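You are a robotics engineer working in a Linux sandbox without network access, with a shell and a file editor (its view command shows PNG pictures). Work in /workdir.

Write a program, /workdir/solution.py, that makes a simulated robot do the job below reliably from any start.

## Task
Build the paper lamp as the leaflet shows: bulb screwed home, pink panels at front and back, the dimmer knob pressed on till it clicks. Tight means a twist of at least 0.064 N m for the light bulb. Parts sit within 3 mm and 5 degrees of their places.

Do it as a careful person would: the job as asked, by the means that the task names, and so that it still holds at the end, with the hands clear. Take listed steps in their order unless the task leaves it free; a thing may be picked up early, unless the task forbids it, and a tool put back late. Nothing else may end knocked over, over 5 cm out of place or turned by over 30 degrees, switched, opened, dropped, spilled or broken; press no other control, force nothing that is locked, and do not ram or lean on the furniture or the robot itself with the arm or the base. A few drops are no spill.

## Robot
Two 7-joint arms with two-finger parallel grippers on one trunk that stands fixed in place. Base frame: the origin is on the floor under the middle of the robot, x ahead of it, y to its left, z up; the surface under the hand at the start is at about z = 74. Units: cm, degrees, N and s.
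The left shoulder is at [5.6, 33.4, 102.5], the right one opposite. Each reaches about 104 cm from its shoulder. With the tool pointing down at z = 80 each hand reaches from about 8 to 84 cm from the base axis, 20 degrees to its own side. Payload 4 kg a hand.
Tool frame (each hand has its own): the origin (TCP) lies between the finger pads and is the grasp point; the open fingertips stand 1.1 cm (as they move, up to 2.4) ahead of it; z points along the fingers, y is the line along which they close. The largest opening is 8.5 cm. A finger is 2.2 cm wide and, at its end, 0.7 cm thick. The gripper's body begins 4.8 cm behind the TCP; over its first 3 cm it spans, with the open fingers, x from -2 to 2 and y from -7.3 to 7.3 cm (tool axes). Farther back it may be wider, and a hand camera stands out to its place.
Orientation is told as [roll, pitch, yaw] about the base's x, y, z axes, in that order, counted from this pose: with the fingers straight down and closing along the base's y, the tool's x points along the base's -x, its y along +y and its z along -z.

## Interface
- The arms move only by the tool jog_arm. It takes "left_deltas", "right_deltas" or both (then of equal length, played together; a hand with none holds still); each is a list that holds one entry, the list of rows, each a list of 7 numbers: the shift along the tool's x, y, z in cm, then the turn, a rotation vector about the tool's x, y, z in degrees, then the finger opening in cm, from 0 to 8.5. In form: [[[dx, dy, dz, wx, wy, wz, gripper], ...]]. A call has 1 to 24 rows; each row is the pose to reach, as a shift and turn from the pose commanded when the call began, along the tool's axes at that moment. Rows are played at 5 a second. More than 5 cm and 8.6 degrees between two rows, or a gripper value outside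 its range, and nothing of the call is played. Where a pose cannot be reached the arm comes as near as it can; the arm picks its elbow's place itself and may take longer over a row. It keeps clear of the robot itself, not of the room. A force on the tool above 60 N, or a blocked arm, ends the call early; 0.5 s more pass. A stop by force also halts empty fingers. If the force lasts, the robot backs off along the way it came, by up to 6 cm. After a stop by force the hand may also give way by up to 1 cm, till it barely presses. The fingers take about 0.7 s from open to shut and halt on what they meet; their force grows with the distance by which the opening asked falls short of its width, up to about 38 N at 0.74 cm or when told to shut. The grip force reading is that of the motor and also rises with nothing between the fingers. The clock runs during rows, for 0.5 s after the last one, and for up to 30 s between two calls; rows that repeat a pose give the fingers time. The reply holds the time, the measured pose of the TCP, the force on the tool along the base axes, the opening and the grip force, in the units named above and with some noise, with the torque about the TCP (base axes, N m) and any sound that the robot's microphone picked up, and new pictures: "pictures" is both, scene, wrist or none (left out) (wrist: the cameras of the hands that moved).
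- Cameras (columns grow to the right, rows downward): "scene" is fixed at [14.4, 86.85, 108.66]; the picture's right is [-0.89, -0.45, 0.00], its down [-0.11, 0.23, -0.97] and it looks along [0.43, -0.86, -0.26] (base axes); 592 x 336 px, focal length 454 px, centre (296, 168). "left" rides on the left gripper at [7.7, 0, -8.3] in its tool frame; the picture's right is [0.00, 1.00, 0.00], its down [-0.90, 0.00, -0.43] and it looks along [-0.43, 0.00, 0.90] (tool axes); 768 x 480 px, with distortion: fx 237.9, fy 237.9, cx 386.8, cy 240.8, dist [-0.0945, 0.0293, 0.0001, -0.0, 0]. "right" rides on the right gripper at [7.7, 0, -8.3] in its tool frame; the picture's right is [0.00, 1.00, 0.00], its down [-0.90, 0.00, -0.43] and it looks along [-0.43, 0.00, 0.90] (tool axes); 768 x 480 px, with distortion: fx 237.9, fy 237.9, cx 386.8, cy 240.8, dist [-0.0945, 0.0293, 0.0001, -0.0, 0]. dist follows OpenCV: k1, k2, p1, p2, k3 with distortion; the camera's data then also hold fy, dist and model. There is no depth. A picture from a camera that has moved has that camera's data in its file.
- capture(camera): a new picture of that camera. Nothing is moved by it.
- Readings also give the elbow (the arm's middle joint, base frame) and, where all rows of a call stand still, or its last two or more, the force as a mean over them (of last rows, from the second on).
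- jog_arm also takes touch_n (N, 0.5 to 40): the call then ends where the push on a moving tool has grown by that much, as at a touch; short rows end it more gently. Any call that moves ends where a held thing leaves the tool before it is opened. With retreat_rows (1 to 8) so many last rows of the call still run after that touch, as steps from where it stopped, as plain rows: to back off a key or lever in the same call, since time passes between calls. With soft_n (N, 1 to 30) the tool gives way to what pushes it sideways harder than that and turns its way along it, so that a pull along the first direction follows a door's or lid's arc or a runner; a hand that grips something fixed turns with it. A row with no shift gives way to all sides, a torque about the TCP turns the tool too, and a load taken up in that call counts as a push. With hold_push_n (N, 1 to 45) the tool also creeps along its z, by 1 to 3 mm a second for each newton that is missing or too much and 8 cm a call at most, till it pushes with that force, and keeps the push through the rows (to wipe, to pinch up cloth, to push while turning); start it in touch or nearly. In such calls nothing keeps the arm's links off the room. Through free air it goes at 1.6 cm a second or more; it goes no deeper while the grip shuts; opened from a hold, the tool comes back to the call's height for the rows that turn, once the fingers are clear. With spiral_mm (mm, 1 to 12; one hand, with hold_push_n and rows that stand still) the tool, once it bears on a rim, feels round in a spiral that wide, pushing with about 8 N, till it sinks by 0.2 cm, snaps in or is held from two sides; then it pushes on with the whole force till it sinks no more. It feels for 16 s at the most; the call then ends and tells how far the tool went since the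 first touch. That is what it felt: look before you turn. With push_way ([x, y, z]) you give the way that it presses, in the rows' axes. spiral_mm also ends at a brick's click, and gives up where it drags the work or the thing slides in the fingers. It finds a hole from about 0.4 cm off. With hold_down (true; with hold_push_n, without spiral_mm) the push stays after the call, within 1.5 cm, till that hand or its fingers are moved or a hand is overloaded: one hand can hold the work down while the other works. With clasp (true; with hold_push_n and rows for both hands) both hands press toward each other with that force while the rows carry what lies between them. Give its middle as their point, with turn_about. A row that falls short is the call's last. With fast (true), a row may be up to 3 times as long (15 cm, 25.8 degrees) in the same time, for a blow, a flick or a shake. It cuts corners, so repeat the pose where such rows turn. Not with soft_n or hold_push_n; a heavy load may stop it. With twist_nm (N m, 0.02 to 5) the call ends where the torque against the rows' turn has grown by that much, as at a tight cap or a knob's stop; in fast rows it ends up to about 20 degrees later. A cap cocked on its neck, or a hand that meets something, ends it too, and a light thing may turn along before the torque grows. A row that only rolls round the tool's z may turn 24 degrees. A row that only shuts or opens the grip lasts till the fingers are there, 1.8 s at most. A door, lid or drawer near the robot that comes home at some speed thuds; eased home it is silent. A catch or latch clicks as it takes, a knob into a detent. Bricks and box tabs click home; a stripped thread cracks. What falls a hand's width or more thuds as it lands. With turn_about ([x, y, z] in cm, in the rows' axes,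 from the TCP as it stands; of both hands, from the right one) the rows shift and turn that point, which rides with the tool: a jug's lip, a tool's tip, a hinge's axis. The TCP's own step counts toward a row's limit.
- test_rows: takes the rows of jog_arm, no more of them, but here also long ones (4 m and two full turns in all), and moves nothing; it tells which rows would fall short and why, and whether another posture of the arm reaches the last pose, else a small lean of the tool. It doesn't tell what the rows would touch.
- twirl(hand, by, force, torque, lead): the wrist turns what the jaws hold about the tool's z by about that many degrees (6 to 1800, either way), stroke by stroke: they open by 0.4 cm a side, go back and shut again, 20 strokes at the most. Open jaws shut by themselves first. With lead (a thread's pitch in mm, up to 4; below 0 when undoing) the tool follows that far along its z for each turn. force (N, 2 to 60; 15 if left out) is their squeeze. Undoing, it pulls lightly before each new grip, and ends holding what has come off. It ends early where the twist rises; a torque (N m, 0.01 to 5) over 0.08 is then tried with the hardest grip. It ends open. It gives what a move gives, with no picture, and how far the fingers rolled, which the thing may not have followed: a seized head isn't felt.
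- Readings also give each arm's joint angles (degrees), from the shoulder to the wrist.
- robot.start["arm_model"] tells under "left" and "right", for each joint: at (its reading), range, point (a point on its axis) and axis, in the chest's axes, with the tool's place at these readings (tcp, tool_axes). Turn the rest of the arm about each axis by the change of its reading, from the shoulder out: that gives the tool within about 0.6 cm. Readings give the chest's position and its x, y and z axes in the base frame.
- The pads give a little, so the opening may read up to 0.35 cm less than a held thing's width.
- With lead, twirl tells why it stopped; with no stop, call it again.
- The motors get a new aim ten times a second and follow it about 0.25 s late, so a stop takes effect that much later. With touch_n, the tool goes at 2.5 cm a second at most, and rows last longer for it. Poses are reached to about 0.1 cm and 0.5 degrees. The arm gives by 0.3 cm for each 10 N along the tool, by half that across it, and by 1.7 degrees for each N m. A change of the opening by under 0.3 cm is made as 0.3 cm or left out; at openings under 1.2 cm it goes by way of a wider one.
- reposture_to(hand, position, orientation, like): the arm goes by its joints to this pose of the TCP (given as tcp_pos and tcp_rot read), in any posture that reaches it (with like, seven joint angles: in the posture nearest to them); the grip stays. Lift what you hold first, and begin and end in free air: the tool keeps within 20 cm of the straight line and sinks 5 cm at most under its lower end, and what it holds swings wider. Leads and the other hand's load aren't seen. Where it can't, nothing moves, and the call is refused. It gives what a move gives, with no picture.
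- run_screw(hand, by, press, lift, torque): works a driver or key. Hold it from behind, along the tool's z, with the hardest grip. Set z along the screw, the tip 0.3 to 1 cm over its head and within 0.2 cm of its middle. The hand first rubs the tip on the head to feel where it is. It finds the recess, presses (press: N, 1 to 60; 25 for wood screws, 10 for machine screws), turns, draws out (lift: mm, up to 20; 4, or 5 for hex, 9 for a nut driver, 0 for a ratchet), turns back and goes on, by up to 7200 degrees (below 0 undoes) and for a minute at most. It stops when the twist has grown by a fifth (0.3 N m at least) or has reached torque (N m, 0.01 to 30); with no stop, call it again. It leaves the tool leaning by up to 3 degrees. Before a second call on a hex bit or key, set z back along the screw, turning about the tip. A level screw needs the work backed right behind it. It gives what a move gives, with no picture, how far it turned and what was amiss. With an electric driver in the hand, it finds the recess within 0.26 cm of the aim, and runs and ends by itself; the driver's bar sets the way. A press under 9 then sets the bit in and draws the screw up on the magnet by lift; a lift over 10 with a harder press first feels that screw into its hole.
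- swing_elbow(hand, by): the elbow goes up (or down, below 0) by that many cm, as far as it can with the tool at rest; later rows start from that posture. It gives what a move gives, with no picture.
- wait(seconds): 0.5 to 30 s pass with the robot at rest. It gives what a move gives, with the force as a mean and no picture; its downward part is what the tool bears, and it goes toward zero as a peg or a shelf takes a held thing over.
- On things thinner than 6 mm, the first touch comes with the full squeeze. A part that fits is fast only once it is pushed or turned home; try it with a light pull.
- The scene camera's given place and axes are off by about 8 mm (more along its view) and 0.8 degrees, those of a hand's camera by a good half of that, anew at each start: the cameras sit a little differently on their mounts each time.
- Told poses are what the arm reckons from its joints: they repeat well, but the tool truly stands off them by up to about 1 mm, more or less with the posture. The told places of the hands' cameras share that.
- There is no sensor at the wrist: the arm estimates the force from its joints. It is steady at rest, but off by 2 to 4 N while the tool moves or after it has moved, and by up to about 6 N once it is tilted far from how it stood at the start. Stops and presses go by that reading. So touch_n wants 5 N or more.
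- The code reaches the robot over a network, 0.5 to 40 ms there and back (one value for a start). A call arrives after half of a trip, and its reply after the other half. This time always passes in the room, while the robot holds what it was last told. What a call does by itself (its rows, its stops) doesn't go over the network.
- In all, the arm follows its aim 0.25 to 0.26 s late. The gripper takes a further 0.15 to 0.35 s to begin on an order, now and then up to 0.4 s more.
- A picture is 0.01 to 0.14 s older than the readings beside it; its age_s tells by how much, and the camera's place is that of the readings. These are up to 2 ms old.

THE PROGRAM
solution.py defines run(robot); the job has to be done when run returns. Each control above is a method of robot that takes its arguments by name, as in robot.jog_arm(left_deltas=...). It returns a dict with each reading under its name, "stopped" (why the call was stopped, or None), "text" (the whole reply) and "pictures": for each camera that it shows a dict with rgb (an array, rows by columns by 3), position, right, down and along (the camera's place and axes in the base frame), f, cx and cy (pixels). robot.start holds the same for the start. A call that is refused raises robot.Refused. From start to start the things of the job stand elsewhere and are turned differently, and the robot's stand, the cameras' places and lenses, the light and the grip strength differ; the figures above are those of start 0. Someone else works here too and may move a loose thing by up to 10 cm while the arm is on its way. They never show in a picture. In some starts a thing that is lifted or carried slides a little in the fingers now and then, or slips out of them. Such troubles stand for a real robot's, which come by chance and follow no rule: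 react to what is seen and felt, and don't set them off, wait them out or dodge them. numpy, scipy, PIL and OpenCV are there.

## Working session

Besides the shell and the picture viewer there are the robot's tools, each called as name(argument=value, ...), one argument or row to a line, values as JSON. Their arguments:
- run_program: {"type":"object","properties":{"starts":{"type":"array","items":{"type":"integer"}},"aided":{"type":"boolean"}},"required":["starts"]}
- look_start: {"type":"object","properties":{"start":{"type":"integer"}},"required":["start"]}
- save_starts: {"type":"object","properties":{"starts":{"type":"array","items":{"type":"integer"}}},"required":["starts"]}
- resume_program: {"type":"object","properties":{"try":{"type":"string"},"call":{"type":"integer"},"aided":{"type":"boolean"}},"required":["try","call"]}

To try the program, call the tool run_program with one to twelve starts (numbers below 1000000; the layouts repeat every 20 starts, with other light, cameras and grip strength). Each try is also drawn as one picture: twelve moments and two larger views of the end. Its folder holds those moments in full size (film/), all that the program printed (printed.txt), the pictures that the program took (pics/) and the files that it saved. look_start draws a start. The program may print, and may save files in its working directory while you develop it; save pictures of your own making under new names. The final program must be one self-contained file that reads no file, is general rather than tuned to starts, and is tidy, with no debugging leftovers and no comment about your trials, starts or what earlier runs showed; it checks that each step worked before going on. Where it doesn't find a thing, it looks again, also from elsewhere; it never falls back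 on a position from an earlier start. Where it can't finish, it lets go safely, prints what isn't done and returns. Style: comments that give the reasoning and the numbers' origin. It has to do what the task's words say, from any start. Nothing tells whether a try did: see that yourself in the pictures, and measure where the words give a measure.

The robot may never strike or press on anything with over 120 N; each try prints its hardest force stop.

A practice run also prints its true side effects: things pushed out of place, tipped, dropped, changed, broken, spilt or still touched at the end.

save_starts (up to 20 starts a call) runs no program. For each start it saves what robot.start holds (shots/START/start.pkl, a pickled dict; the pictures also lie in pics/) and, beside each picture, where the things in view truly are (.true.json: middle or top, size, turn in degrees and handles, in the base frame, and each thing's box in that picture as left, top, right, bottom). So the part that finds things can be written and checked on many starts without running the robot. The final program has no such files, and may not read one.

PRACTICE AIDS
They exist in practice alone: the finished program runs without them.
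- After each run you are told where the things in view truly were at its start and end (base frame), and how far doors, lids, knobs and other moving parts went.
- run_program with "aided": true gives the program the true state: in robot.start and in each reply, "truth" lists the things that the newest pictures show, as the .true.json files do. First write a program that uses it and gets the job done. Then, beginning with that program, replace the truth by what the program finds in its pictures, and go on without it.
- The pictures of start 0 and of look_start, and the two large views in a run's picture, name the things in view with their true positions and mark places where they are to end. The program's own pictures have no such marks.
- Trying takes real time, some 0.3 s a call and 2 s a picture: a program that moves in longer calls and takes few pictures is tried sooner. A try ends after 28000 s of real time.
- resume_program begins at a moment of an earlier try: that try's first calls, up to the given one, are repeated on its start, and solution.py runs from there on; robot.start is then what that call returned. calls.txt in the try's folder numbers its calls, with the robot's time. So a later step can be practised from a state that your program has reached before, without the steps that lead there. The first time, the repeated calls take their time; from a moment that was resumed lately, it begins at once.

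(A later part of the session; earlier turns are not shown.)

```bash
cd /workdir && cat src/e_hand.py
```

```text
# --------------------------------------------------------------------------------- moving

ROW_CM, ROW_DEGREES = 4.5, 8.3      # just inside what jog_arm allows between two rows
SHOULDER = np.array([6.1, 33.6, 102.5])
ARM = 72.3                          # shoulder to wrist; 73.5 by the arm model when stretched


def to_swing(pose, near):
    """A tool pose as position, swing of the fingers from straight down, and twist about them.
    The twist follows the last joint, so it is counted on through whole turns, from `near`."""
    up = -pose[:3, 2]
    swing = unit(np.cross(UP, up)) * np.degrees(np.arccos(np.clip(up[2], -1, 1)))
    twist = heading(turn(*-swing) @ pose @ turn(y=180))
    return np.r_[pose[:3, 3], swing[:2], near + (twist - near + 180) % 360 - 180]


def from_swing(six):
    return shift(*six[:3]) @ turn(*six[3:5]) @ turn(z=six[5]) @ turn(y=180)


def between(start, goal, step):
    """Poses from one swing form to another, at most `step` cm and a row's turn apart."""
    count = int(max(norm((goal - start)[:3]) / step, norm((goal - start)[3:]) / ROW_DEGREES)) + 1
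    while True:
        poses = [from_swing(six) for six in np.linspace(start, goal, count + 1)]
        if all(angle_between(a, b) <= ROW_DEGREES for a, b in zip(poses, poses[1:])):
            return poses[1:]
        count += 1


class Hand:
    """One arm with its gripper and camera."""

    def __init__(self, bench, name):
        self.bench, self.name = bench, name
        self.side = 1 if name == "left" else -1
        self.shoulder = SHOULDER * (1, self.side, 1)
        self.free_twist = -40.0 * self.side     # where the last joint is amid its range
        self.home = tool_pose((40, 36 * self.side, 104))
        self.asked, self.held, self.view = 8.5, None, None
        told, camera = bench.state["pictures"][name], np.eye(4)
        camera[:3] = np.transpose([told[key] for key in ("right", "down", "along", "position")])
        self.mount = to_pose(to_six(inv(self.pose) @ camera))

    def reading(self, key):
        return self.bench.state[f"{self.name}_{key}"]

    @property
    def pose(self):
        return tool_pose(self.reading("tcp_pos"), *self.reading("tcp_rot"))

    @property
    def swing(self):
        return to_swing(self.pose, self.free_twist - self.side * self.reading("joint angles")[6])

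    @property
    def other(self):
        return next(hand for hand in self.bench.hands if hand is not self)

    def body(self, pose=None):
        shape = hand_shape(min(self.reading("opening"), 8.5))
        return Thing("hand", shape, self.pose if pose is None else pose)

    def look(self):
        picture = self.bench.robot.capture(camera=self.name)["pictures"][self.name]
        self.view = View(picture, self.pose, self.mount, [hand.body() for hand in self.bench.hands])
        return self.view

    def imagine(self, pose, bodies):
        """A view from another pose, good for telling what it would show."""
        view = copy.copy(self.view)
        view.pose, view.hands = pose @ self.mount, bodies
        return view

    def aiming(self, target, azimuth, tilt, distance, twist):
        """The tool's pose that has the camera `distance` from a target, on the side of `azimuth`
        and `tilt` from overhead. The target then shows well clear of the fingers."""
        out = turn(z=azimuth)[:3, 0]
        pose = from_swing(np.r_[0, 0, 0, tilt * np.cross(UP, out)[:2], self.free_twist + twist])
        pose[:3, 3] = target - distance * pose[:3, 2] - pose[:3, :3] @ self.mount[:3, 3]
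        return pose

    def stretch(self, pose):
        return norm(carry(pose, (0, 0, -WRIST)) - self.shoulder)

    def strain(self, pose):
        """How awkward a pose is for the arm: 0 is easy, 3 is near its limits."""
        swing = to_swing(pose, self.free_twist)
        tilt, twist, stretch = norm(swing[3:5]), abs(swing[5] - self.free_twist), self.stretch(pose)
        if tilt > 80 or twist > 140 or stretch > ARM - 0.7:
            return np.inf
        across = -self.side * carry(pose, (0, 0, -WRIST))[1]
        return (tilt / 40 + (twist / 90) ** 2 + max(0, stretch - 64) / 5 + max(0, 42 - stretch) / 5
                + max(0, across + 5) / 12)

    def gaps(self, poses, opening=None, leave_out=(), load=None):
        """How near the hand, at any of the poses, comes to the table and to each thing. A load
        (thing, its pose in the tool's frame) counts as part of the hand."""
        balls = hand_balls(self.reading("opening") if opening is None else opening)
        if load:
            points = np.vstack([solid.points for solid in load[0].shape.solids])
            points = carry(load[1], points[::len(points) // 120 + 1])
            balls = np.vstack([balls, np.c_[points, np.zeros(len(points))]])
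            leave_out = (*leave_out, load[0])
        middles, radii = np.array([carry(pose, balls[:, :3]) for pose in poses]), balls[:, 3]
        gaps = [(middles[..., 2] - radii).min() - self.bench.table]
        return np.array(gaps + [(thing.shape.gap(carry(inv(thing.pose), middles)) - radii).min()
                                for thing in self.bench.things if thing not in leave_out])

    def gap_to_other(self, poses, other_pose=None):
        mine, theirs = (hand_balls(hand.reading("opening")) for hand in (self, self.other))
        middles = np.vstack([carry(pose, mine[:, :3]) for pose in poses])
        other_pose = self.other.pose if other_pose is None else other_pose
        distances = cdist(middles, carry(other_pose, theirs[:, :3]))
        return (distances - np.tile(mine[:, 3], len(poses))[:, None] - theirs[:, 3]).min()

    def rows(self, poses):
        """The poses as rows of a call, their rotation vectors kept free of jumps."""
        back, rows, last = inv(self.pose), [], np.zeros(3)
        for pose in poses:
            six = to_six(back @ pose)
            last = min((six[3:], six[3:] - 360 * unit(six[3:])), key=lambda way: norm(way - last))
            rows.append([*map(float, six[:3]), *map(float, last), float(self.asked)])
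        return {f"{self.name}_deltas": [rows]}

    def reaches(self, path):
        """Asks the robot whether the arm can follow the path from where it is."""
        if max(map(self.stretch, path)) > ARM + 0.5:
            return False
        picks = np.unique(np.linspace(0, len(path) - 1, 24).round().astype(int))
        try:
            answer = self.bench.robot.test_rows(**self.rows([path[i] for i in picks]))
        except self.bench.robot.Refused:
            return False
        return not any("fall short" in key for key in answer)

    def follow(self, path, **stops):
        """Plays the path and tells whether it ran to its end."""
        for first in range(0, len(path), 20):
            # Each call goes on from the pose commanded last, which the measured one can miss
            # by a millimetre; so its rows are taken relative to the path itself.
            amiss = self.pose @ inv(path[first - 1]) if first else np.eye(4)
            rows = self.rows([amiss @ pose for pose in path[first:first + 20]])
            stopped = self.bench.do("jog_arm", **rows, **stops)["stopped"]
            if self.held and not self.held.kind.is_gripped(self.reading("opening")):
                name = self.held.name
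                self.let_loose()
                raise Setback(f"the {name} slipped out of the fingers")
            if stopped:
                return False
        return True

    def line(self, goal, step=ROW_CM, **stops):
        start = self.swing
        return self.follow(between(start, to_swing(goal, start[5]), step), **stops)

    def lower(self, depth, step, touch):
        """Goes straight down in rows of `step` cm, and tells whether it met nothing. The arm
        stops 0.25 s late, so shorter rows make a softer touch."""
        return depth < 0.05 or self.line(raised(self.pose, -depth), step, touch_n=touch)

    def settle(self, goal, within=0.05, point=(0, 0, 0)):
        """Goes to a pose and corrects what the joints' friction leaves, as seen at `point`."""
        for _ in range(6):
            self.line(goal)
            if norm(carry(self.pose, point) - carry(goal, point)) < within:
                break

    def grip(self, opening):
        self.asked = opening
        self.follow([self.pose])

    def let_loose(self):
        self.held.pass_to(None)
        self.held = None

    def route(self, start, goal, opening=None, load=None):
        """The shortest clear way between two tool poses that goes up, across and down, maybe by
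        a bend. It is kept as low as may be, for reach and in case a load slips."""
        goal = to_swing(goal, self.free_twist)
        aside = np.r_[unit(np.cross(goal[:3] - start[:3], UP)), 0, 0, 0]
        ways = []
        for height in min(start[2], goal[2]) + np.arange(0, 36, 2.0):
            rise, drop = start.copy(), goal.copy()
            rise[2], drop[2] = max(start[2], height), max(goal[2], height)
            for share, bend in ((0.5, 0), *itertools.product((0.15, 0.85), (-14, -7, 7, 14))):
                corners = [start, rise, rise + share * (drop - rise) + bend * aside, drop, goal]
                length = sum(norm((b - a)[:3]) for a, b in zip(corners, corners[1:]))
                ways.append((length + 5 * bool(bend), bend, corners))
        # A way need not be roomier than its own ends are.
        ends = self.gaps([from_swing(start), from_swing(goal)], opening, load=load)
        needed = np.minimum(1.5, ends - 0.2)
        for _, bend, corners in sorted(ways, key=lambda way: way[0]):
            if max(self.stretch(from_swing(corner)) for corner in corners[1:]) > ARM:
                continue
            if not bend:
                del corners[2]
            legs = [(a, b) for a, b in zip(corners, corners[1:]) if norm(b - a) > 0.01]
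            poses = [from_swing(goal)] + [pose for a, b in legs for pose in between(a, b, 1.5)]
            if (self.gaps(poses, opening, load=load) >= needed).all():
                # A corner is held for a row, so that the lagging arm does not cut it.
                return [pose for a, b in legs for pose in (*between(a, b, ROW_CM), from_swing(b))]
        return None

    def travel(self, goal, push=True):
        """Goes to a pose by a clear way, and tells whether there was one."""
        path = self.route(self.swing, goal, load=self.held and (self.held, self.held.local))
        if path is None:
            return False
        if path and not (self.has_room(path, push) and self.follow(path)):
            return False
        if norm(self.pose[:3, 3] - goal[:3, 3]) > 0.25:
            self.line(goal)
        return True

    def has_room(self, path, push=True):
        """Whether the arm can follow the path; with `push`, if need be after the other hand has
        gone home."""
        if self.gap_to_other(path) > 3 and self.reaches(path):
            return True
        return (push and not self.other.held and not self.other.is_home()
                and self.other.travel(self.other.home, push=False) and self.has_room(path, False))

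    def is_home(self):
        return norm(self.pose[:3, 3] - self.home[:3, 3]) < 2

    def take_working_posture(self):
        """Turns the wrist over. As the arms start, the last joint is near the end of its range
        with the camera toward the robot; this way it is amid it."""
        height = max(self.pose[2, 3], 104)      # above the kit even after the 5 cm it may sink
        self.line(raised(self.pose, height - self.pose[2, 3]))
        like = [-37, 39, -66, 83, -145, -80, -30] if self.side > 0 else [-20, 33, -55, 88, -150, -78, -38]
        self.bench.do("reposture_to", hand=self.name, position=[45, 26 * self.side, 104],
                      orientation=[0, 0, 0], like=like)
```

```bash
cd /workdir && sed -n 1,300p src/f_job.py
```

```text
# ------------------------------------------------------------------------------- handling

APPROACH = 7.0      # a grasp is come at straight down from this far above
LIFT = 3.5          # takes a part out of its slot, the deepest of which is 2 cm
HOVER = 2.5         # the first look at a part over its seat is from this far above the entry
# Where to try next if a part does not go in; its clearance is about 0.1 cm.
PECKS = [(0, 0), (0, 0)] + [(radius * np.cos(angle), radius * np.sin(angle))
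                            for radius, first in ((0.11, 0), (0.15, 45), (0.24, 0), (0.3, 45))
                            for angle in np.radians(first + np.array([0, 180, 90, 270]))]


class Kind:
    """How one kind of part is handled.

    width, opening, squeeze: what the gripper reads on it, opens to, and is asked to shut to.
    entry: how far above its seat it meets the mouth. turns: the turns of the seat that are alike.
    grasps: poses of the tool in the part's frame; makeshifts: more of them, less safe or less
    handy. play: how far it may be off in the fingers, along and about the tool's axes; flat pads
    leave it only the plane between them.
    """

    def __init__(self, shape, width, opening, squeeze, entry, turns, grasps, makeshifts=(),
                 play=(0.5, 0.05, 0.5, 0.5, 6, 0.5)):
        self.shape, self.width, self.opening, self.squeeze = shape, width, opening, squeeze
        self.entry, self.turns, self.play = entry, range(0, 360, turns), play
        self.grasps = [(grasp, 0) for grasp in grasps] + [(grasp, 3) for grasp in makeshifts]

    def is_gripped(self, opening):
        return (self.width + self.squeeze) / 2 < opening < self.width + 0.35


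def grasps_at(point, ahead, spin, pitches):
    """Grasps that have a point of the part on the tool's axis, `ahead` of the TCP."""
    return [turn(z=angle) @ tool_pose(point, pitch=pitch) @ shift(z=-ahead)
            for angle in range(0, 360, spin) for pitch in pitches]


def tip_grasps(y, height, width, spin, pitches):
    """Grasps whose fingertips, 2.2 cm wide, reach down to a height and no farther."""
    return [grasp for pitch in pitches for grasp in grasps_at(
        (0, y, height + 1.1 * abs(np.sin(np.radians(pitch)))), fingertip(width), spin, [pitch])]


# The glass gets about 20 N, the rest the full grip. A lying bulb is taken at a slant, so that
# the hand is at a slant too, and not level, when the bulb is upright.
BULBS = Kind(BULB, 3.4, 4.8, 3.1, 0.9, 30,
             grasps_at((0, 0, 0), 1.25, 45, (0, 30, -30, -38, -48, 53, 63, 78, -78)),
             grasps_at((0, 0, 0), 1.8, 180, (63, 78, 90, -63, -78, -90)),
             (0.4, 0.05, 0.4, 5, 8, 5))
KNOBS = Kind(KNOB, 2.55, 4.2, 0, 0.85, 45, tip_grasps(0, 0.3, 2.55, 30, [0]))
POSTS = Kind(POST, 2.0, 3.3, 0, TENON, 90, grasps_at((0, 0, 13.3), 0, 90, (0, -12, -25, -38)))
PANELS = Kind(PANEL, 0.4, 2.8, 0, POST_BODY, 180,
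              grasps_at((0, 0, 12.6), 0, 180, (15, 0, -12, -25, -38)))
FRAMES = Kind(FRAME, 2.6, 4.6, 0, TENON, 90,
              [grasp for y in (-5.3, 5.3) for grasp in tip_grasps(y, 0.2, 2.6, 90, (0, -10, -20))],
              play=(0.5, 0.05, 0.5, 2, 6, 0.5))
LIDS = Kind(LID, 2.16, 4.2, 0, LID_LIP, 90, tip_grasps(0, 0.7, 2.2, 30, (0, -15, -30)),
            play=(0.3, 0.05, 0.3, 2, 6, 6))


class Part(Thing):
    def __init__(self, name, kind, local=None, carrier=None):
        super().__init__(name, kind.shape, local, carrier)
        self.kind = kind


class Transfer:
    """Takes one part to a seat. That is given in the frame of `base`, or else is a place on the
    table."""

    def __init__(self, bench, part, seat, base=None):
        self.bench, self.part, self.kind = bench, part, part.kind
        self.place = Thing("seat", part.shape, seat, base)
        self.hand = self.grasp = self.origin = None
        # A panel has to pass between the tenons before it meets the grooves.
        self.hover = self.kind.entry + HOVER + (TENON - 1 if self.kind is PANELS else 0)
        self.turns = self.kind.turns if base else [0]

    def over_seat(self, height, offset=(0, 0)):
        """The tool's pose that has the held part this high over its seat."""
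        return shift(*offset, height) @ self.place.pose @ inv(self.part.local)

    def effort(self, hand, pose, rise):
        """What speaks against coming down to a pose from `rise` above: strain and crowding."""
        strain = max(hand.strain(pose), hand.strain(raised(pose, rise)))
        if strain == np.inf:
            return strain
        way = [raised(pose, height) for height in np.linspace(0, rise, 5)]
        gaps = np.minimum(hand.gaps(way, self.kind.opening, [self.part]),
                          hand.gaps([pose], self.kind.width, [self.part]))
        return strain + 3 * np.maximum(0, 1.2 - gaps[1:]).sum() if gaps.min() > 0.05 else np.inf

    def options(self):
        """The hands, grasps and turns of the seat that might do, the easiest first."""
        options = []
        for hand, (grasp, risk) in itertools.product(self.bench.hands, self.kind.grasps):
            taking = risk + self.effort(hand, self.part.pose @ grasp, APPROACH)
            for angle in self.turns if taking < np.inf else ():
                setting = self.effort(hand, self.place.pose @ turn(z=angle) @ grasp, self.hover)
                if setting < np.inf:
                    options.append((taking + setting, hand, grasp, angle))
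        return sorted(options, key=lambda option: option[0])

    def plan(self, limit=np.inf):
        """Chooses the easiest option whose whole way is clear and within the arm's reach, and
        tells whether there is one with an effort under the limit."""
        for effort, hand, grasp, angle in self.options()[:40]:
            if effort > limit:
                break
            take, put = self.part.pose @ grasp, self.place.pose @ turn(z=angle) @ grasp
            there = hand.route(hand.swing, raised(take, APPROACH), self.kind.opening)
            onward = hand.route(to_swing(raised(take, LIFT), hand.free_twist),
                                raised(put, self.hover), self.kind.width, (self.part, inv(grasp)))
            if there is not None and onward is not None:
                if hand.has_room([*there, take, take, *onward, put, put]):
                    self.hand, self.grasp = hand, grasp
                    self.place.local = self.place.local @ turn(z=angle)
                    print("  plan", round(effort, 1), hand.name, to_swing(take, hand.free_twist), to_swing(put, hand.free_twist))
                    return True
        return False

    def look_at_part(self):
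        """Measures the part again from near, since it may have been moved. Posts and panels are
        measured by what they stand in, which shows better from above."""
        part, things = self.part, self.bench.things
        seen = part.carrier if self.kind in (POSTS, PANELS) and part.carrier else part
        spread = (0.5, 0.5, 0.1, 4, 4, 0) if part.carrier and seen is part else ON_TABLE
        before = seen.pose
        support = fit([self.hand.look()], seen, things, spread, shift(*before[:3, 3]))
        print("  near", round(support, 2), to_six(inv(before) @ seen.pose))
        if support < 0.45 or norm((seen.pose - before)[:3, 3]) > 1.5:
            seen.pose = before
            raise Setback(f"the {seen.name} is not where it was")

    def pick(self):
        hand, part = self.hand, self.part
        hand.grip(self.kind.opening)
        if not hand.travel(raised(part.pose @ self.grasp, APPROACH)):
            raise Setback(f"the hand did not get to the {part.name}")
        for high, low in ((APPROACH, 3.5), (3.5, 0)):
            self.look_at_part()
            goal = part.pose @ self.grasp
            hand.line(raised(goal, high))
            if not hand.lower(high - low, 0.5, 8):
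                raise Setback(f"the hand met something over the {part.name}")
        hand.settle(goal, 0.1)
        hand.grip(self.kind.squeeze)
        if not self.kind.is_gripped(hand.reading("opening")):
            raise Setback(f"the fingers missed the {part.name}")
        self.origin = copy.copy(part)
        part.carrier, part.local, part.stands_true, hand.held = hand, inv(self.grasp), False, part
        hand.line(raised(hand.pose, LIFT), 0.7)

    def gauge(self):
        """Measures the lamp, and the part in the fingers, in the same two pictures."""
        hand, part, things = self.hand, self.part, self.bench.things
        views = self.bench.view_lamp(hand)
        held, best = part.local, (-1.0, None)
        # If the part has slid in the fingers, the fit needs a start nearer to it.
        slides = itertools.product((0, -1, 1), (0, 1, 2, -1), (0, -12, 12))
        for x, z, angle in slides:
            part.local = shift(x, 0, z) @ turn(y=angle) @ held
            support = fit(views, part, things, self.kind.play, hand.pose)
            best = max(best, (support, part.local), key=lambda entry: entry[0])
            if support > 0.65:
                break
        part.local = best[1] if best[0] > 0.35 else held
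        print("  gauge", round(best[0], 2), to_six(part.local @ inv(held)), "off", to_six(inv(self.place.pose) @ part.pose))

    def height(self):
        return self.part.pose[2, 3] - self.place.pose[2, 3]

    def insert(self):
        """Brings the part over its seat and lowers it. Where it lands on the rim instead, it is
        lifted and tried a little aside: sliding it would drag the lamp along."""
        hand, entry = self.hand, self.kind.entry
        if not hand.travel(self.over_seat(self.hover)):
            raise Setback(f"the hand did not get to the lamp with the {self.part.name}")
        sights = [self.bench.watch(hand, self.part, [self.over_seat(0)])]
        self.gauge()
        hand.line(self.over_seat(self.hover))
        for count, offset in enumerate(PECKS):
            if count < 2 or count % 4 == 2:
                hand.lower(self.height() - entry - 0.5, 0.3, 6)
                # The bulb's globe hides its cap from the hand's own camera, so that it takes
                # two views from the side to tell how it leans.
                if count > 1 or count == 0 and self.kind is BULBS:
                    sights.append(self.bench.watch(hand, self.part, [self.over_seat(0)], sights[-1]))
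                self.gauge()
            hand.settle(self.over_seat(entry + 0.5, offset), point=self.part.local[:3, 3])
            print("  peck", np.round(offset, 2), to_six(inv(self.place.pose) @ self.part.pose), hand.reading("force"))
            if self.sink():
                return
            hand.line(raised(hand.pose, entry + 0.6 - self.height()), 1.0)
        raise Setback(f"the {self.part.name} does not go into its seat")

    def sink(self):
        """Lowers the part, slowly at the mouth and at the bottom, and tells whether it is in.
        Joint friction can pass for a touch, so only one that comes twice counts."""
        entry = self.kind.entry
        stages = ((entry - 0.6, 0.15), (1.0, 0.5), (-0.3, 0.2)) if entry > 2 else ((-0.3, 0.15),)
        for level, step in stages:
            while not self.hand.lower(self.height() - level, step, 6):
                stuck = self.height()
                print("    touch at", round(stuck, 2), self.hand.reading("force"))
                if stuck < 0.25:
                    return True
                if not self.hand.lower(0.6, 0.15, 8) and self.height() > stuck - 0.2:
                    print("    again at", round(self.height(), 2), self.hand.reading("force"))
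                    return self.height() < 0.3
        return True

    def release(self):
        self.hand.let_loose()
        self.hand.grip(self.kind.opening)
        self.hand.line(raised(self.hand.pose, APPROACH), 1.5)

    def check(self):
        """Measures the part where it has come to rest, against the task's 3 mm and 5 degrees."""
        part = self.part
        part.carrier, part.local = self.bench.plinth, self.place.local
        support = fit(self.bench.view_lamp(self.hand), part, self.bench.things,
                      (0.3, 0.3, 0.4, 2, 2, 2))
        off = to_six(inv(self.place.local) @ part.local)
        print("  check", round(support, 2), off)
        if support < 0.3 or norm(off[:3]) > 0.45 or norm(off[3:]) > 5:
            raise Setback(f"the {part.name} does not sit right")
        part.local, part.stands_true = self.place.local, self.kind in (POSTS, FRAMES)

    def set_down(self, pose):
        """Lowers the held part to a pose until it touches, and lets go. If there is no way
        there, it goes down where it is."""
        hand = self.hand
        if hand.travel(raised(pose, LIFT) @ inv(self.part.local)):
            hand.lower(LIFT + 0.3, 0.2, 5)
        else:
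            hand.lower(hand.pose[2, 3] - self.bench.table, 0.3, 5)
        self.release()

    def back_off(self):
        """Leaves the hand empty and clear; a part that it holds goes back where it was."""
        hand = self.hand
        if hand and hand.held:
            hand.line(raised(hand.pose, 1.0))
            self.set_down(self.origin.pose)
        elif hand:
            hand.grip(self.kind.opening)
            hand.line(raised(hand.pose, 4.0), 1.5)


# ------------------------------------------------------------------------------------ job

# Where the left hand looks from (x, y, pitch), the right one opposite; 104 cm clears the kit.
LOOKOUTS = ((40, 36, 0), (60, 28, -10), (42, 16, 0), (56, 44, -15), (60, 15, -20), (32, 26, 10))
# Views of the socket for calibration (toward the shoulder, up, tilt, twist). Twists and
# distances that differ tell the camera's place from the plinth's. The low one keeps the whole
# hand over the plinth, so it is safe before anything else is known.
CALIBRATION = ((7, 21, 22, -65), (7, 21, 22, 65), (6, 21, 35, 0), (0, 9, 8, 0))
BULB_LOOSE, BULB_HOME = 5.55, 4.75      # the globe's middle over the plinth


class Bench:
    """The robot, and what is known of the things on the table."""

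    def __init__(self, robot):
        self.robot, self.state, self.heard = robot, robot.start, []
        self.table, self.things, self.views = TABLE_Z, [], []
        self.hands = [Hand(self, "left"), Hand(self, "right")]
        self.plinth = Thing("plinth", PLINTH)
        self.holder, self.rack = Thing("post holder", HOLDER), Thing("panel rack", RACK)
        self.posts = [Part("post", POSTS, shift(x), self.holder) for x in HOLDER_SLOTS]
        self.panels = [Part("panel", PANELS, shift(x, 0, -RACK_DEPTH) @ turn(z=90), self.rack)
                       for x in RACK_SLOTS]
        self.frame, self.lid = Part("top frame", FRAMES), Part("lid", LIDS)
        self.bulb, self.knob = Part("bulb", BULBS), Part("knob", KNOBS)

    def do(self, control, **arguments):
        self.state = getattr(self.robot, control)(**arguments)
        self.heard += [line for line in self.state["text"].splitlines() if line.startswith("heard")]
        return self.state

    def look_from(self, lookout):
        x, y, pitch = lookout
        for hand in self.hands:
            if not hand.held and hand.travel(tool_pose((x, y * hand.side, 104), pitch=pitch), False):
                self.views = self.views[-5:] + [hand.look()]

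    def search(self, thing, found):
        """Looks from one place after another until `found` says that the views show the thing."""
        for lookout in LOOKOUTS:
            if self.views and found():
                return
            self.look_from(lookout)
        if not found():
            raise Unfinished(f"the {thing.name} is nowhere to be seen")

    def find(self, thing, riders=(), spread=ON_TABLE):
        known = self.things + [t for t in (thing, *riders) if t not in self.things]
        self.search(thing, lambda: (thing is self.bulb and self.bulb_in_holder(known))
                    or locate(thing, self.views, self.table, known, spread))
```

```bash
cd /workdir && sed -n 300,600p src/f_job.py
```

```text
                    or locate(thing, self.views, self.table, known, spread))
        self.things = known
        print("found", thing.name, to_six(thing.pose))

    def bulb_in_holder(self, things):
        before = self.bulb.carrier, self.bulb.local
        self.bulb.carrier, self.bulb.local = self.holder, shift(BULB_SLOT, 0, 2.95)
        views = best_views(self.views, self.bulb, things)
        globe = carry(self.bulb.pose, list(itertools.product((-0.7, 0.7), repeat=3)))
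        others = [thing for thing in things if thing is not self.bulb]
        if min(view.share("white", globe, others)[0] for view in views) > 0.6:
            if fit(views, self.bulb, things, (0.3, 0.3, 0.2, 3, 3, 0)) > FOUND:
                return True
        self.bulb.carrier, self.bulb.local = before
        return False

    def calibrate(self, hand):
        """Finds where the hand's camera truly sits, and tells whether the views agree on it."""
        socket = self.plinth.pose[:3, 3]
        back = unit((hand.shoulder - socket) * (1, 1, 0))
        views = []
        for aside, height, tilt, twist in CALIBRATION:
            hand.line(from_swing(np.r_[socket + aside * back + height * UP,
                                       tilt * np.cross(UP, back)[:2], twist]))
            views.append(hand.look())
        hand.line(raised(hand.pose, 14))
        hand.travel(hand.home)
        mount, plinth = hand.mount, self.plinth.pose

        def place(x):
            hand.mount = mount @ to_pose(x[:6])
            self.plinth.pose = plinth @ shift(*x[6:9]) @ turn(z=x[9])
            for view in views:
                view.pose = view.tool @ hand.mount

        support = align([(view, self.plinth) for view in views], place,
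                        (0.5, 0.5, 1, 0.6, 0.6, 0.6, 1, 1, 0.2, 2), (16, 10, 6, 3, 2, 2), [])
        print("calibrated", hand.name, round(support, 2), to_six(inv(mount) @ hand.mount), to_six(self.plinth.pose))
        if support < 0.8:
            place(np.zeros(10))
        return views if support >= 0.8 else None

    def survey(self):
        """Calibrates the cameras and finds everything, the large things first."""
        for hand in self.hands[::-1]:
            hand.take_working_posture()
        to_do, views = list(self.hands), []
        for _ in range(3):
            self.views = []
            self.find(self.plinth, spread=(1.5, 1.5, 0.5, 1, 1, 6))
            self.plinth.pose = levelled(self.plinth.pose)
            self.plinth.local[2, 3] = self.table + PLINTH_THICK
            while to_do and (taken := self.calibrate(to_do[0])):
                views.append(taken[2])
                to_do.pop(0)
            if not to_do:
                break
        else:
            raise Unfinished("the pictures of the plinth do not agree")
        self.table, self.views = self.plinth.pose[2, 3] - PLINTH_THICK, views
        for lookout in LOOKOUTS[:2]:
            self.look_from(lookout)
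        leaflet = Thing("leaflet", LEAFLET)     # only in the way, so it need not be found
        if locate(leaflet, self.views, self.table, self.things + [leaflet]):
            self.things.append(leaflet)
        for post in self.posts:
            post.stands_true = True
        self.find(self.holder, self.posts)
        self.find(self.rack, self.panels)
        self.panels.sort(key=lambda panel: pinkness(panel, self.views, self.things))
        print("pink", [round(float(pinkness(panel, self.views, self.things)), 2) for panel in self.panels])
        for panel, colour in zip(self.panels, ("white", "white", "pink", "pink")):
            panel.name = f"{colour} panel"
        for part in (self.frame, self.lid, self.bulb, self.knob):
            self.find(part)

    def look_around(self, point):
        """New views of a spot from five sides and from above. The hands stay over 20 cm from
        the table, since something there is not where it is taken to be."""
        self.views = []
        target = np.r_[point[:2], self.table + 5]
        for azimuth, tilt in ((90, 40), (135, 35), (180, 42), (180, 5), (225, 35), (270, 40)):
            options = [(hand, hand.aiming(target, azimuth, tilt, distance, twist))
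                       for hand in self.hands for distance in (34, 39) for twist in (-40, 0, 40)]
            options.sort(key=lambda option: option[0].strain(option[1]))
            for hand, pose in options:
                if hand.strain(pose) < 5 and hand.gaps([pose]).min() > 3 and hand.travel(pose):
                    hand.grip(8.5)
                    self.views.append(hand.look())
                    break

    def watch(self, hand, part, poses, taken=None):
        """Sends the other hand to where its camera sees the part and the lamp well, clear of the
        poses that the hand will take, and from another side than the hand's own camera or else a
        direction already `taken`. Gives the direction."""
        watcher, target = hand.other, part.pose[:3, 3]
        if taken is None:
            taken = unit(target - (hand.pose @ hand.mount)[:3, 3])
        watcher.grip(8.5)
        options = []
        for aim in itertools.product(range(60, 301, 20), (35, 50, 62), (25, 33), (-50, 0, 50)):
            pose = watcher.aiming(target, *aim)
            strain = watcher.strain(pose)
            if (strain < 3.5 and hand.gap_to_other([hand.pose, *poses], pose) > 5
                    and watcher.gaps([pose]).min() > 2.5):
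                view = watcher.imagine(pose, [hand.body(), watcher.body(pose)])
                options.append((0.4 * strain + aim[2] / 10 + 3 * (taken @ pose[:3, 2]) ** 2
                                - 5 * view.in_sight(part, self.things)
                                - 2 * view.in_sight(self.plinth, self.things), pose))
        for _, pose in sorted(options, key=lambda option: option[0])[:15]:
            if watcher.travel(pose, push=False):
                break
        else:
            print("  no viewpoint", len(options))
        return watcher.pose[:3, 2]

    def view_lamp(self, hand):
        """Two new views, with the lamp placed by the hand's own and the other hung on the lamp."""
        own, side = hand.look(), hand.other.look()
        before = self.plinth.pose = levelled(self.plinth.pose)
        support = fit([own], self.plinth, self.things, (0.5, 0.5, 0.1, 0.2, 0.2, 1))
        if support < 0.4:
            self.plinth.pose = before
            raise Setback("the plinth is not where it was")
        other = anchor(side, self.plinth, self.things)
        print("  lamp", round(support, 2), round(other, 2), to_six(self.plinth.pose), to_six(inv(self.plinth.pose) @ side.pose @ inv(side.tool @ hand.other.mount) @ self.plinth.pose))
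        return [own, side] if other > 0.4 else [own]

    def take_stock(self, part, origin):
        """After a setback: finds the part, and whatever stands about it, in new pictures."""
        self.things.remove(part)
        self.look_around(part.pose[:3, 3])
        self.things.append(part)
        for thing in (self.plinth, self.holder, self.rack):
            if not confirm(thing, self.views, self.things):
                print("  not confirmed", thing.name)
                locate(thing, self.views, self.table, self.things)
        for place in filter(None, (copy.copy(part), origin)):
            part.carrier, part.local = place.carrier, place.local
            if confirm(part, self.views, self.things, (0.3, 0.3, 0.2, 2, 2, 2)):
                print("  confirmed", to_six(part.pose))
                return
        if part.shape not in RESTS:
            raise Unfinished(f"the {part.name} is lost")
        self.find(part)

    def lay_out(self, part, seat):
        """Moves a part that lies badly to a free place, turned so that it is easy to take to its
        seat. Gives the transfer there, planned, or None."""
        others = [thing for thing in self.things if thing is not part]
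        lying = shift(*-carry(part.pose, part.shape.middle)[:2]) @ part.pose

        def crowding(spot):
            middle = np.r_[spot, self.table + 1]
            room = min(thing.shape.gap(carry(inv(thing.pose), middle)) for thing in others)
            return norm(middle - self.plinth.pose[:3, 3]) / 10 - min(room, part.shape.radius + 7)

        spots = sorted(itertools.product(range(34, 60, 3), range(-42, 43, 3)), key=crowding)
        stand_in, places = copy.copy(part), []
        self.things = others
        for spot, angle in itertools.product((spots[0], spots[6]), range(0, 360, 45)):
            stand_in.carrier, stand_in.local = None, shift(*spot) @ turn(z=angle) @ lying
            for onward in Transfer(self, stand_in, seat, self.plinth).options()[:1]:
                for there in Transfer(self, part, stand_in.pose).options()[:1]:
                    places.append((onward[0] + there[0] / 2, stand_in.pose))
        self.things = others + [part]
        for _, place in sorted(places, key=lambda entry: entry[0])[:4]:
            transfer = Transfer(self, part, place)
            if transfer.plan():
                return transfer
        return None

    def mount(self, part, seat):
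        """Sets a part into its seat, and gives the hand that did it."""
        laid_out = part.kind is not BULBS or part.carrier
        for _ in range(5):
            print("==", part.name)
            transfer = Transfer(self, part, seat, self.plinth)
            try:
                if not transfer.plan(np.inf if laid_out else 5.5):
                    laid_out, transfer = True, self.lay_out(part, seat)
                    if transfer:
                        transfer.pick()
                        transfer.set_down(transfer.place.pose)
                        self.take_stock(part, None)
                    reason = f"neither hand has a clear way with the {part.name}"
                    continue
                transfer.pick()
                transfer.insert()
                transfer.release()
                transfer.check()
                return transfer.hand
            except Setback as setback:
                reason = str(setback)
                print(f"Setback: {reason}.")
                transfer.back_off()
                self.take_stock(part, transfer.origin)
        raise Unfinished(reason)

    def go_over(self, hand, height, local, opening):
        """Takes a hand, fingers down, to a height over a point of the plinth, measures the lamp
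        from there, and gives the tool's pose at that point."""
        hand.grip(opening)
        poses = [tool_pose(local, yaw=yaw) for yaw in range(-90, 91, 30)]
        poses.sort(key=lambda pose: hand.strain(self.plinth.pose @ pose) + 3 * max(
            0, 2 - hand.gaps([self.plinth.pose @ pose], leave_out=[self.bulb, self.knob]).min()))
        if not hand.travel(raised(self.plinth.pose @ poses[0], height)):
            raise Unfinished("the hand did not get over the plinth")
        self.view_lamp(hand)
        goal = tool_pose(carry(self.plinth.pose, local), yaw=heading(self.plinth.pose @ poses[0]) + 180)
        hand.settle(raised(goal, height))
        return goal

    def fit_bulb(self):
        self.mount(self.bulb, shift(z=BULB_LOOSE))
        hand = min(self.hands, key=lambda hand: hand.strain(self.plinth.pose @ tool_pose((0, 0, 10))))
        goal = self.go_over(hand, 5, (0, 0, BULB_LOOSE + 0.65), 5.5)
        hand.lower(5, 0.5, 8)
        hand.settle(goal)
        # The thread takes about three turns of 2.6 mm. 0.08 N m is a quarter over the twist
        # asked for, and the most that the robot tries without its hardest grip on the glass.
        for _ in range(4):
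            if self.do("twirl", hand=hand.name, by=720, force=15, torque=0.08, lead=2.6)["stopped"]:
                break
        hand.grip(5.5)
        hand.line(raised(hand.pose, 5), 1.5)
        self.bulb.local = shift(z=BULB_HOME)
        self.watch(hand, self.bulb, [])
        support = fit(self.view_lamp(hand), self.bulb, self.things, (0.2, 0.2, 0.5, 2, 2, 0))
        print("  bulb home", round(support, 2), to_six(self.bulb.local))

    def fit_knob(self):
        self.heard = []
        hand = self.mount(self.knob, shift(SHAFT_X, 0, 0.15))
        self.go_over(hand, 1.5, (SHAFT_X, 0, 0.15 + KNOB_HIGH + fingertip(0)), 0)
        hand.lower(2.2, 0.2, 6)
        # Each step adds about 4 N; the task names 45 N at most, and the arm stops at 60 N.
        for _ in range(20):
            hand.line(raised(hand.pose, -0.2))
            if any("snap" in sound for sound in self.heard) or norm(hand.reading("force")) > 53:
                break
        print("  press", hand.reading("force"), hand.pose[2, 3] - self.plinth.pose[2, 3], self.heard)
        hand.line(raised(hand.pose, 6), 1.0)
        self.knob.local = shift(SHAFT_X, 0, 0.05)

    def build(self):
        self.survey()
        self.fit_bulb()
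        self.fit_knob()
        posts = sorted(self.posts, key=lambda post: norm((post.pose - self.plinth.pose)[:2, 3]))
        for post, (a, b) in zip(posts, CORNERS):
            self.mount(post, shift(a * POST_PITCH, b * POST_PITCH))
        seats = [shift(0, POST_PITCH), shift(0, -POST_PITCH),
                 shift(POST_PITCH) @ turn(z=90), shift(-POST_PITCH) @ turn(z=90)]
        for panel, seat in zip(self.panels, seats):
            self.mount(panel, seat)
        self.mount(self.frame, shift(z=POST_BODY))
        self.mount(self.lid, shift(z=POST_BODY + FRAME_THICK))


def run(robot):
    bench = Bench(robot)
    try:
        bench.build()
        print("The lamp is built.")
    except Unfinished as reason:
        print(f"Not finished: {reason}.")
    for hand in bench.hands:
        hand.travel(hand.home)
```

```bash
cd /workdir && cat dev/wrap.py dev/mk.sh dev/lg.sh dev/ed.py dev/dbg.py dev/t9.py dev/base.py; ls runs; du -sh runs; df -h /workdir
```

```text
# ---- development logging (not part of the final file)
import pickle as _pickle, time as _time, traceback as _tb
np.set_printoptions(precision=2, suppress=True, linewidth=200)
_LOG = []
_OUT = []
_print = print


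def print(*a):
    _OUT.append(' '.join(str(x) for x in a))


_run = run
_look = Hand.look
_B = []


def _logged_look(self):
    view = _look(self)
    b = self.bench
    _LOG.append(dict(arm=self.name, jpg=cv2.imencode('.png', view.rgb.astype(np.uint8))[1], lens=view.lens, tool=view.tool, mount=self.mount,
                     hands=[(h.pose, h.reading('opening')) for h in b.hands], t=b.state['time_s'], call=b.robot.n, truth=b.robot.truth,
                     things=[(t.name, [k for k, v in globals().items() if v is t.shape][0], t.pose, t.carrier.name if t.carrier else None) for t in b.things]))
    view.index = len(_LOG) - 1
    print('   look', view.index, self.name, 'call', b.robot.n, 't', b.state['time_s'], self.swing.round(1))
    return view


Hand.look = _logged_look


class _Proxy:
    def __init__(self, robot):
        self.r, self.start, self.Refused, self.n, self.truth = robot, robot.start, robot.Refused, 0, None

    def __getattr__(self, name):
        def call(**k):
            try:
                o = getattr(self.r, name)(**k)
            except self.r.Refused as e:
                print('   REFUSED', name, str(e)[:300])
                raise
            finally:
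                self.n += 1
            if o.get('truth'):
                self.truth = o['truth']
            if name == 'test_rows':
                if any('fall short' in x for x in o):
                    print('   short:', o['text'][:260])
            elif name != 'capture':
                extra = [l[:160] for l in o['text'].split('\n') if not l.startswith(('left_', 'right_', 'chest', 'time_s', 'truth', 'stops so far')) and l.strip() and 'joints allow' not in l]
                if extra:
                    print('   [%d %.0fs %s]' % (self.n, o['time_s'], name), extra)
                    if 'left the tool' in o['text']:
                        print('   AT', o['left_tcp_pos'], o['left_opening'], o['right_tcp_pos'], o['right_opening'])
            return o
        return call


def run(robot):
    t0, c0 = _time.time(), _time.process_time()
    proxy = _Proxy(robot)
    try:
        _run(proxy)
    except Exception:
        print(_tb.format_exc())
    print('calls', proxy.n, 'pictures', len(_LOG), 'real', round(_time.time() - t0), 'cpu', round(_time.process_time() - c0))
    open('debug.txt', 'w').write('\n'.join(_OUT) + '\n')
    _print('\n'.join(l[:200] for l in [l for l in _OUT if l.startswith('Setback')] + _OUT[-2:]))
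    _pickle.dump(_LOG, open('log.pkl', 'wb'))
#!/bin/bash
cd /workdir; cat src/[a-z]_*.py "$@" > solution.py; python3 -m py_compile solution.py && wc -l solution.py
#!/bin/bash
# compact log: lg.sh RUN_DIR [from-pattern]
sed -e 's/  */ /g' -e 's/\[ /[/g' -e 's/ \]/]/g' -e "s/stopped in row \([0-9]*\) ([a-z]* hand): the force on the tool changed by.*/touch \1/" /workdir/runs/$1/debug.txt | grep -v -e "touch [0-9]*$" -e "\['stops so far: [0-9]*'\]" | cut -c1-${W:-150}
def sub(f,a,b):
    f='/workdir/src/'+f if '/' not in f else f
    s=open(f).read(); assert s.count(a)==1,(f,s.count(a),a); open(f,'w').write(s.replace(a,b))
def between(f,a,z,b):
    f='/workdir/src/'+f if '/' not in f else f
    s=open(f).read(); assert s.count(a)==1,(f,s.count(a),a); i=s.index(a); j=s.index(z,i+1) if z else len(s); open(f,'w').write(s[:i]+b+s[j:])
import sys,pickle,glob,os
src=''.join(open(f).read() for f in sorted(glob.glob('/workdir/src/[a-z]_*.py')))
exec(compile(src,'lib','exec'))
np.set_printoptions(precision=2,suppress=True,linewidth=200)
def loadlog(n): return pickle.load(open(sorted(glob.glob('/workdir/runs/%03d_*'%n))[0]+'/log.pkl','rb'))
MOUNT0={'right':to_pose([7.782,0.036,-8.304,-20.32,-19.898,88.581]),'left':to_pose([7.965,0.49,-8.278,-20.879,-19.613,88.282])}
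def oldview(l):
    t=tool_pose(l['p'],*l['rot']);return View(l['pic'],t,MOUNT0[l['arm']],[Thing('hand',hand_shape(float(l['g'])),t)])
def draw(view,things,others=(),crop=None,zoom=2,hand=False,reach=2):
    im=cv2.resize(np.clip(255*(view.rgb[...,::-1]/255)**.8,0,255).astype(np.uint8),None,fx=zoom,fy=zoom,interpolation=cv2.INTER_CUBIC)
    allp=[]
    def dot(p,c):
        for q in p:
            if abs(q).max()<5000: cv2.circle(im,(int((q[0]+.5)*zoom*16-8),int((q[1]+.5)*zoom*16-8)),16,c,-1,cv2.LINE_AA,4)
    for t in things:
        placed=inv(view.pose)@t.pose
        pts,_,out,_,_=t.shape.edges(inv(placed)[:3,3]);oth=[o for o in list(others)+list(things) if o is not t]
        ok=view.shows(carry(t.pose,pts+.06*out),oth);p=view.pixels(carry(placed,pts[ok]));dot(p,(0,0,255));allp.append(p)
        if reach: dot(view.match(t.shape,placed,reach,oth)[1],(0,255,255))
    if hand:
        for h in view.hands:
            for s in h.shape.solids:
                s2=Solid(s.corners,.15);P=carry(inv(view.pose)@h.pose,s2.points);dot(view.pixels(P[P[:,2]>1]),(255,255,0))
    if crop:
        p=np.vstack(allp);c=((p.min(0)+p.max(0))/2*zoom).astype(int) if len(p) else np.array([384,240])*zoom
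        w,h=crop;x0=int(np.clip(c[0]-w//2,0,im.shape[1]-w));y0=int(np.clip(c[1]-h//2,0,im.shape[0]-h));im=im[y0:y0+h,x0:x0+w]
    return im[::-1,::-1].copy()
def sheet(ims,cols,f='/workdir/tmp/a.png'):
    ims=list(ims)
    while len(ims)%cols: ims.append(ims[0]*0)
    cv2.imwrite(f,np.vstack([np.hstack(ims[i:i+cols]) for i in range(0,len(ims),cols)]))
def load(name): return pickle.load(open(glob.glob('/workdir/runs/%s/log.pkl'%name)[0],'rb'))
def lview(l,mount=None):
    f,cx,cy,dist=l['lens']
    pic=dict(f=f,cx=cx,cy=cy,dist=dist,rgb=cv2.imdecode(l['jpg'],1))
    return View(pic,l['tool'],l['mount'] if mount is None else mount,[Thing('hand',hand_shape(min(8.5,g)),p) for p,g in l['hands']])
def lthings(l): return [Thing(n,globals()[s],p) for n,s,p,c in l["things"]]
def draw(view,things,others=(),crop=None,zoom=2,hand=False,reach=2,label=''):
    im=cv2.resize(np.clip(255*(view.rgb[...,::-1]/255)**.8,0,255).astype(np.uint8),None,fx=zoom,fy=zoom,interpolation=cv2.INTER_CUBIC)
    allp=[np.zeros((0,2))]
    def dot(p,c):
        for q in p:
            if abs(q).max()<5000: cv2.circle(im,(int((q[0]+.5)*zoom*16-8),int((q[1]+.5)*zoom*16-8)),16 if zoom>1 else 8,c,-1,cv2.LINE_AA,4)
    for t in things:
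        oth=list(others)+[x for x in things if x not in others]
        p=view.pixels(carry(inv(view.pose)@t.pose,view.expects(t,oth)[0]));dot(p,(0,0,255));allp.append(p)
        if reach:
            m=view.match(t,reach,oth);dot(m[1][m[3]],(0,255,255));dot(m[1][~m[3]],(255,128,0))
    if hand:
        for h in view.hands:
            for s in h.shape.solids:
                s2=Solid(s.corners,.15);P=carry(inv(view.pose)@h.pose,s2.points);dot(view.pixels(P[P[:,2]>1]),(255,255,0))
    if crop:
        p=np.vstack(allp);c=((p.min(0)+p.max(0))/2*zoom).astype(int) if len(p) else np.array([384,240])*zoom
        w,h=crop;x0=int(np.clip(c[0]-w//2,0,im.shape[1]-w));y0=int(np.clip(c[1]-h//2,0,im.shape[0]-h));im=im[y0:y0+h,x0:x0+w]
    im=im[::-1,::-1].copy()
    cv2.putText(im,str(label),(4,16),0,.55,(255,255,255),2);cv2.putText(im,str(label),(4,16),0,.55,(0,0,0),1)
    return im
def topview(things,f='/workdir/tmp/a.png',extra=()):
    im=np.full((520,900,3),255,np.uint8)
    px=lambda P:np.c_[450-P[:,1]*8,520-(P[:,0]-22)*8].astype(np.int32)
    for t in things:
        for s in t.shape.solids: cv2.polylines(im,[cv2.convexHull(px(carry(t.pose,s.corners)))],True,(0,0,0))
    for P in extra:
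        for x,y,z,r in P: cv2.circle(im,tuple(map(int,px(np.array([[x,y]]))[0])),int(r*8),(0,0,255))
    return im
exec(open('/workdir/dev/dbg.py').read())
import json,time
class R:
    Refused=Exception
    def __init__(s,st): s.start=st
def world(s):
    st=pickle.load(open(f'/workdir/shots/{s}/start.pkl','rb'));b=Bench(R(st));T={}
    for f in glob.glob(f'/workdir/shots/{s}/pics/*.true.json'):
        for t in json.load(open(f))['things']: T[(t['name'],tuple(t['centre']))]=t
    pan=[t for t in T.values() if 'lamp panel' in t['name']]
    for t in T.values():
        n=t['name'];x,y,z=t['centre'];a=t['yaw']
        if 'plinth' in n: b.plinth.pose=shift(x+2,y,76.6)
        elif 'post holder' in n: b.holder.pose=shift(x,y,76.2)@turn(z=a)
        elif 'frame' in n: b.frame.pose=shift(x,y,74)@turn(z=a)
        elif 'lid' in n: b.lid.pose=shift(x,y,74.6)@turn(z=a)
        elif 'knob' in n: b.knob.pose=shift(x,y,74)
        elif 'bulb' in n and t['tilt']>50: b.bulb.pose=shift(x,y,z)@turn(z=a)@turn(y=78)@shift(z=1.45);b.bulb.local[2,3]=75.75
        elif 'bulb' in n: b.bulb.pose=shift(x,y,z+1.45)
    c=np.mean([p['centre'] for p in pan],0);b.rack.pose=shift(c[0],c[1],76.6)@turn(z=pan[0]['yaw']-90)
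    b.panels=[b.panels[i] for i in (1,3,0,2)]
    b.things=[b.plinth,b.holder,b.rack,b.frame,b.lid,b.knob,b.bulb]+b.posts+b.panels
    return b
if __name__=='__main__':
  for s in eval(sys.argv[1]):
    b=world(s);posts=sorted(b.posts,key=lambda post:norm((post.pose-b.plinth.pose)[:2,3]))
    jobs=[(b.bulb,shift(z=5.55)),(b.knob,shift(SHAFT_X,0,.15))]+[(p,shift(a*5.2,c*5.2)) for p,(a,c) in zip(posts,CORNERS)]+list(zip(b.panels,[shift(0,POST_PITCH),shift(0,-POST_PITCH),shift(POST_PITCH)@turn(z=90),shift(-POST_PITCH)@turn(z=90)]))+[(b.frame,shift(z=14)),(b.lid,shift(z=15.2))]
    o=[];t0=time.time()
    for p,seat in jobs:
        tr=Transfer(b,p,seat);op=tr.options();txt='NONE'
        for k,(c,h,g,se) in enumerate(op[:40]):
            take,put=p.pose@g,b.plinth.pose@se@g
            r1=h.route(to_swing(h.home,0),raised(take,APPROACH),p.kind.opening)
            r2=h.route(to_swing(raised(take,LIFT),h.free_twist),raised(put,tr.hover),p.kind.width,(p,inv(g)))
            if r1 is not None and r2 is not None:
                a,z=to_swing(take,h.free_twist),to_swing(put,h.free_twist)
                txt='%s%.1f/%.0f,%.0f%s'%(h.name[0],c,norm(a[3:5]),norm(z[3:5]),'#%d'%k if k else '');break
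        o.append(txt);p.carrier,p.local=b.plinth,seat
    print(s,' '.join(o),'%.0fs'%(time.time()-t0),flush=True)
import numpy as np, cv2, pickle
from scipy.spatial.transform import Rotation as Rot
R0=np.diag([-1.,1.,-1.])
def rpy2R(rpy): return Rot.from_euler('xyz',rpy,degrees=True).as_matrix()@R0
def R2rpy(R): return Rot.from_matrix(R@R0).as_euler('xyz',degrees=True)
class Arm:
    def __init__(s,robot,name,shared):
        s.r=robot;s.n=name;s.sh=shared;s.g=min(8.5,shared['last'][name+'_opening'])
    def __getitem__(s,k): return np.array(s.sh['last'][s.n+'_'+k])
    @property
    def p(s): return s['tcp_pos']
    @property
    def R(s): return rpy2R(s['tcp_rot'])
    def jog(s,rows,**k):
        o=s.r.jog_arm(**{s.n+'_deltas':[[[float(x) for x in r] for r in rows]]},**k); s.sh['last']=o; return o
    def go(s,p=None,rpy=None,g=None,step=4.0,hold=0,**k):
        p=s.p if p is None else np.array(p,float)
        R=s.R if rpy is None else rpy2R(rpy)
        if g is not None: s.g=g
        while True:
            d=s.R.T@(p-s.p); w=Rot.from_matrix(s.R.T@R).as_rotvec(degrees=True)
            n=int(max(1,np.ceil(np.linalg.norm(d)/step),np.ceil(np.linalg.norm(w)/8)))
            rows=[list(d*i/n)+list(w*i/n)+[s.g] for i in range(1,n+1)]
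            rows+=[rows[-1]]*hold
            o=s.jog(rows[:24],**k)
            if len(rows)<=24 or o['stopped']: return o
    def cap(s):
        o=s.r.capture(camera=s.n); return o
np.set_printoptions(precision=2,suppress=True,linewidth=200)
def setup(robot):
    global sh,L,Rr,log,ROB
    ROB=robot;sh={'last':robot.start};L=Arm(robot,'left',sh);Rr=Arm(robot,'right',sh);log=[]
def st(a,tag): print(tag,a.p,a['tcp_rot'],'q',a['joint angles'].round().astype(int),'g',a['opening'],a['grip_force'],'F',a['force'],'T',a['wrist_torque'],[l[:150] for l in sh['last']['text'].split('\n') if not l.startswith(('left_','right_','chest','time_s','left j','right j'))])
def shot(a,tag=''):
    c=a.cap()
    log.append(dict(tag=tag,arm=a.n,p=a.p,rot=a['tcp_rot'],q=a['joint angles'],g=a['opening'],pic=c['pictures'][a.n],truth=c.get('truth'),state={k:v for k,v in sh['last'].items() if k!='pictures'}))
    print('  shot',len(log)-1,tag); pickle.dump(log,open('log.pkl','wb'))
def grip(a,g): a.g=g; a.jog([[0]*6+[g]]*2); st(a,'grip')
def tr(name): print('   truth',[(t['centre'],t['yaw'],t['tilt']) for t in sh['last'].get('truth',[]) if name in t['name']])
def flip():
    for a,p,like in((Rr,[45,-22,104],[-20,33,-55,88,-150,-78,-38]),(L,[45,25,104],[-37,39,-66,83,-145,-80,-30])):
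        sh['last']=ROB.reposture_to(hand=a.n,position=p,orientation=[0,0,0],like=like)
def fine(a,p,rpy=None):
    for i in range(4):
        a.go(p,rpy)
        if np.linalg.norm(a.p-p)<.05: break
002_start10
003_start0
004_start0
005_start0
006_start0
007_start0
008_start0
009_start0
010_start0
011_start0
011_start8
012_start11
012_start13
012_start17
012_start19
012_start3
012_start6
013_start0
013_start3
013_start4
013_start8
014_start0
015_start21
015_start22
015_start25
015_start26
015_start27
015_start29
015_start30
015_start31
015_start35
015_start36
015_start37
015_start38
2.1G	runs
Filesystem      Size  Used Avail Use% Mounted on
/dev/vda        252G  3.6G   78G   5% /
```

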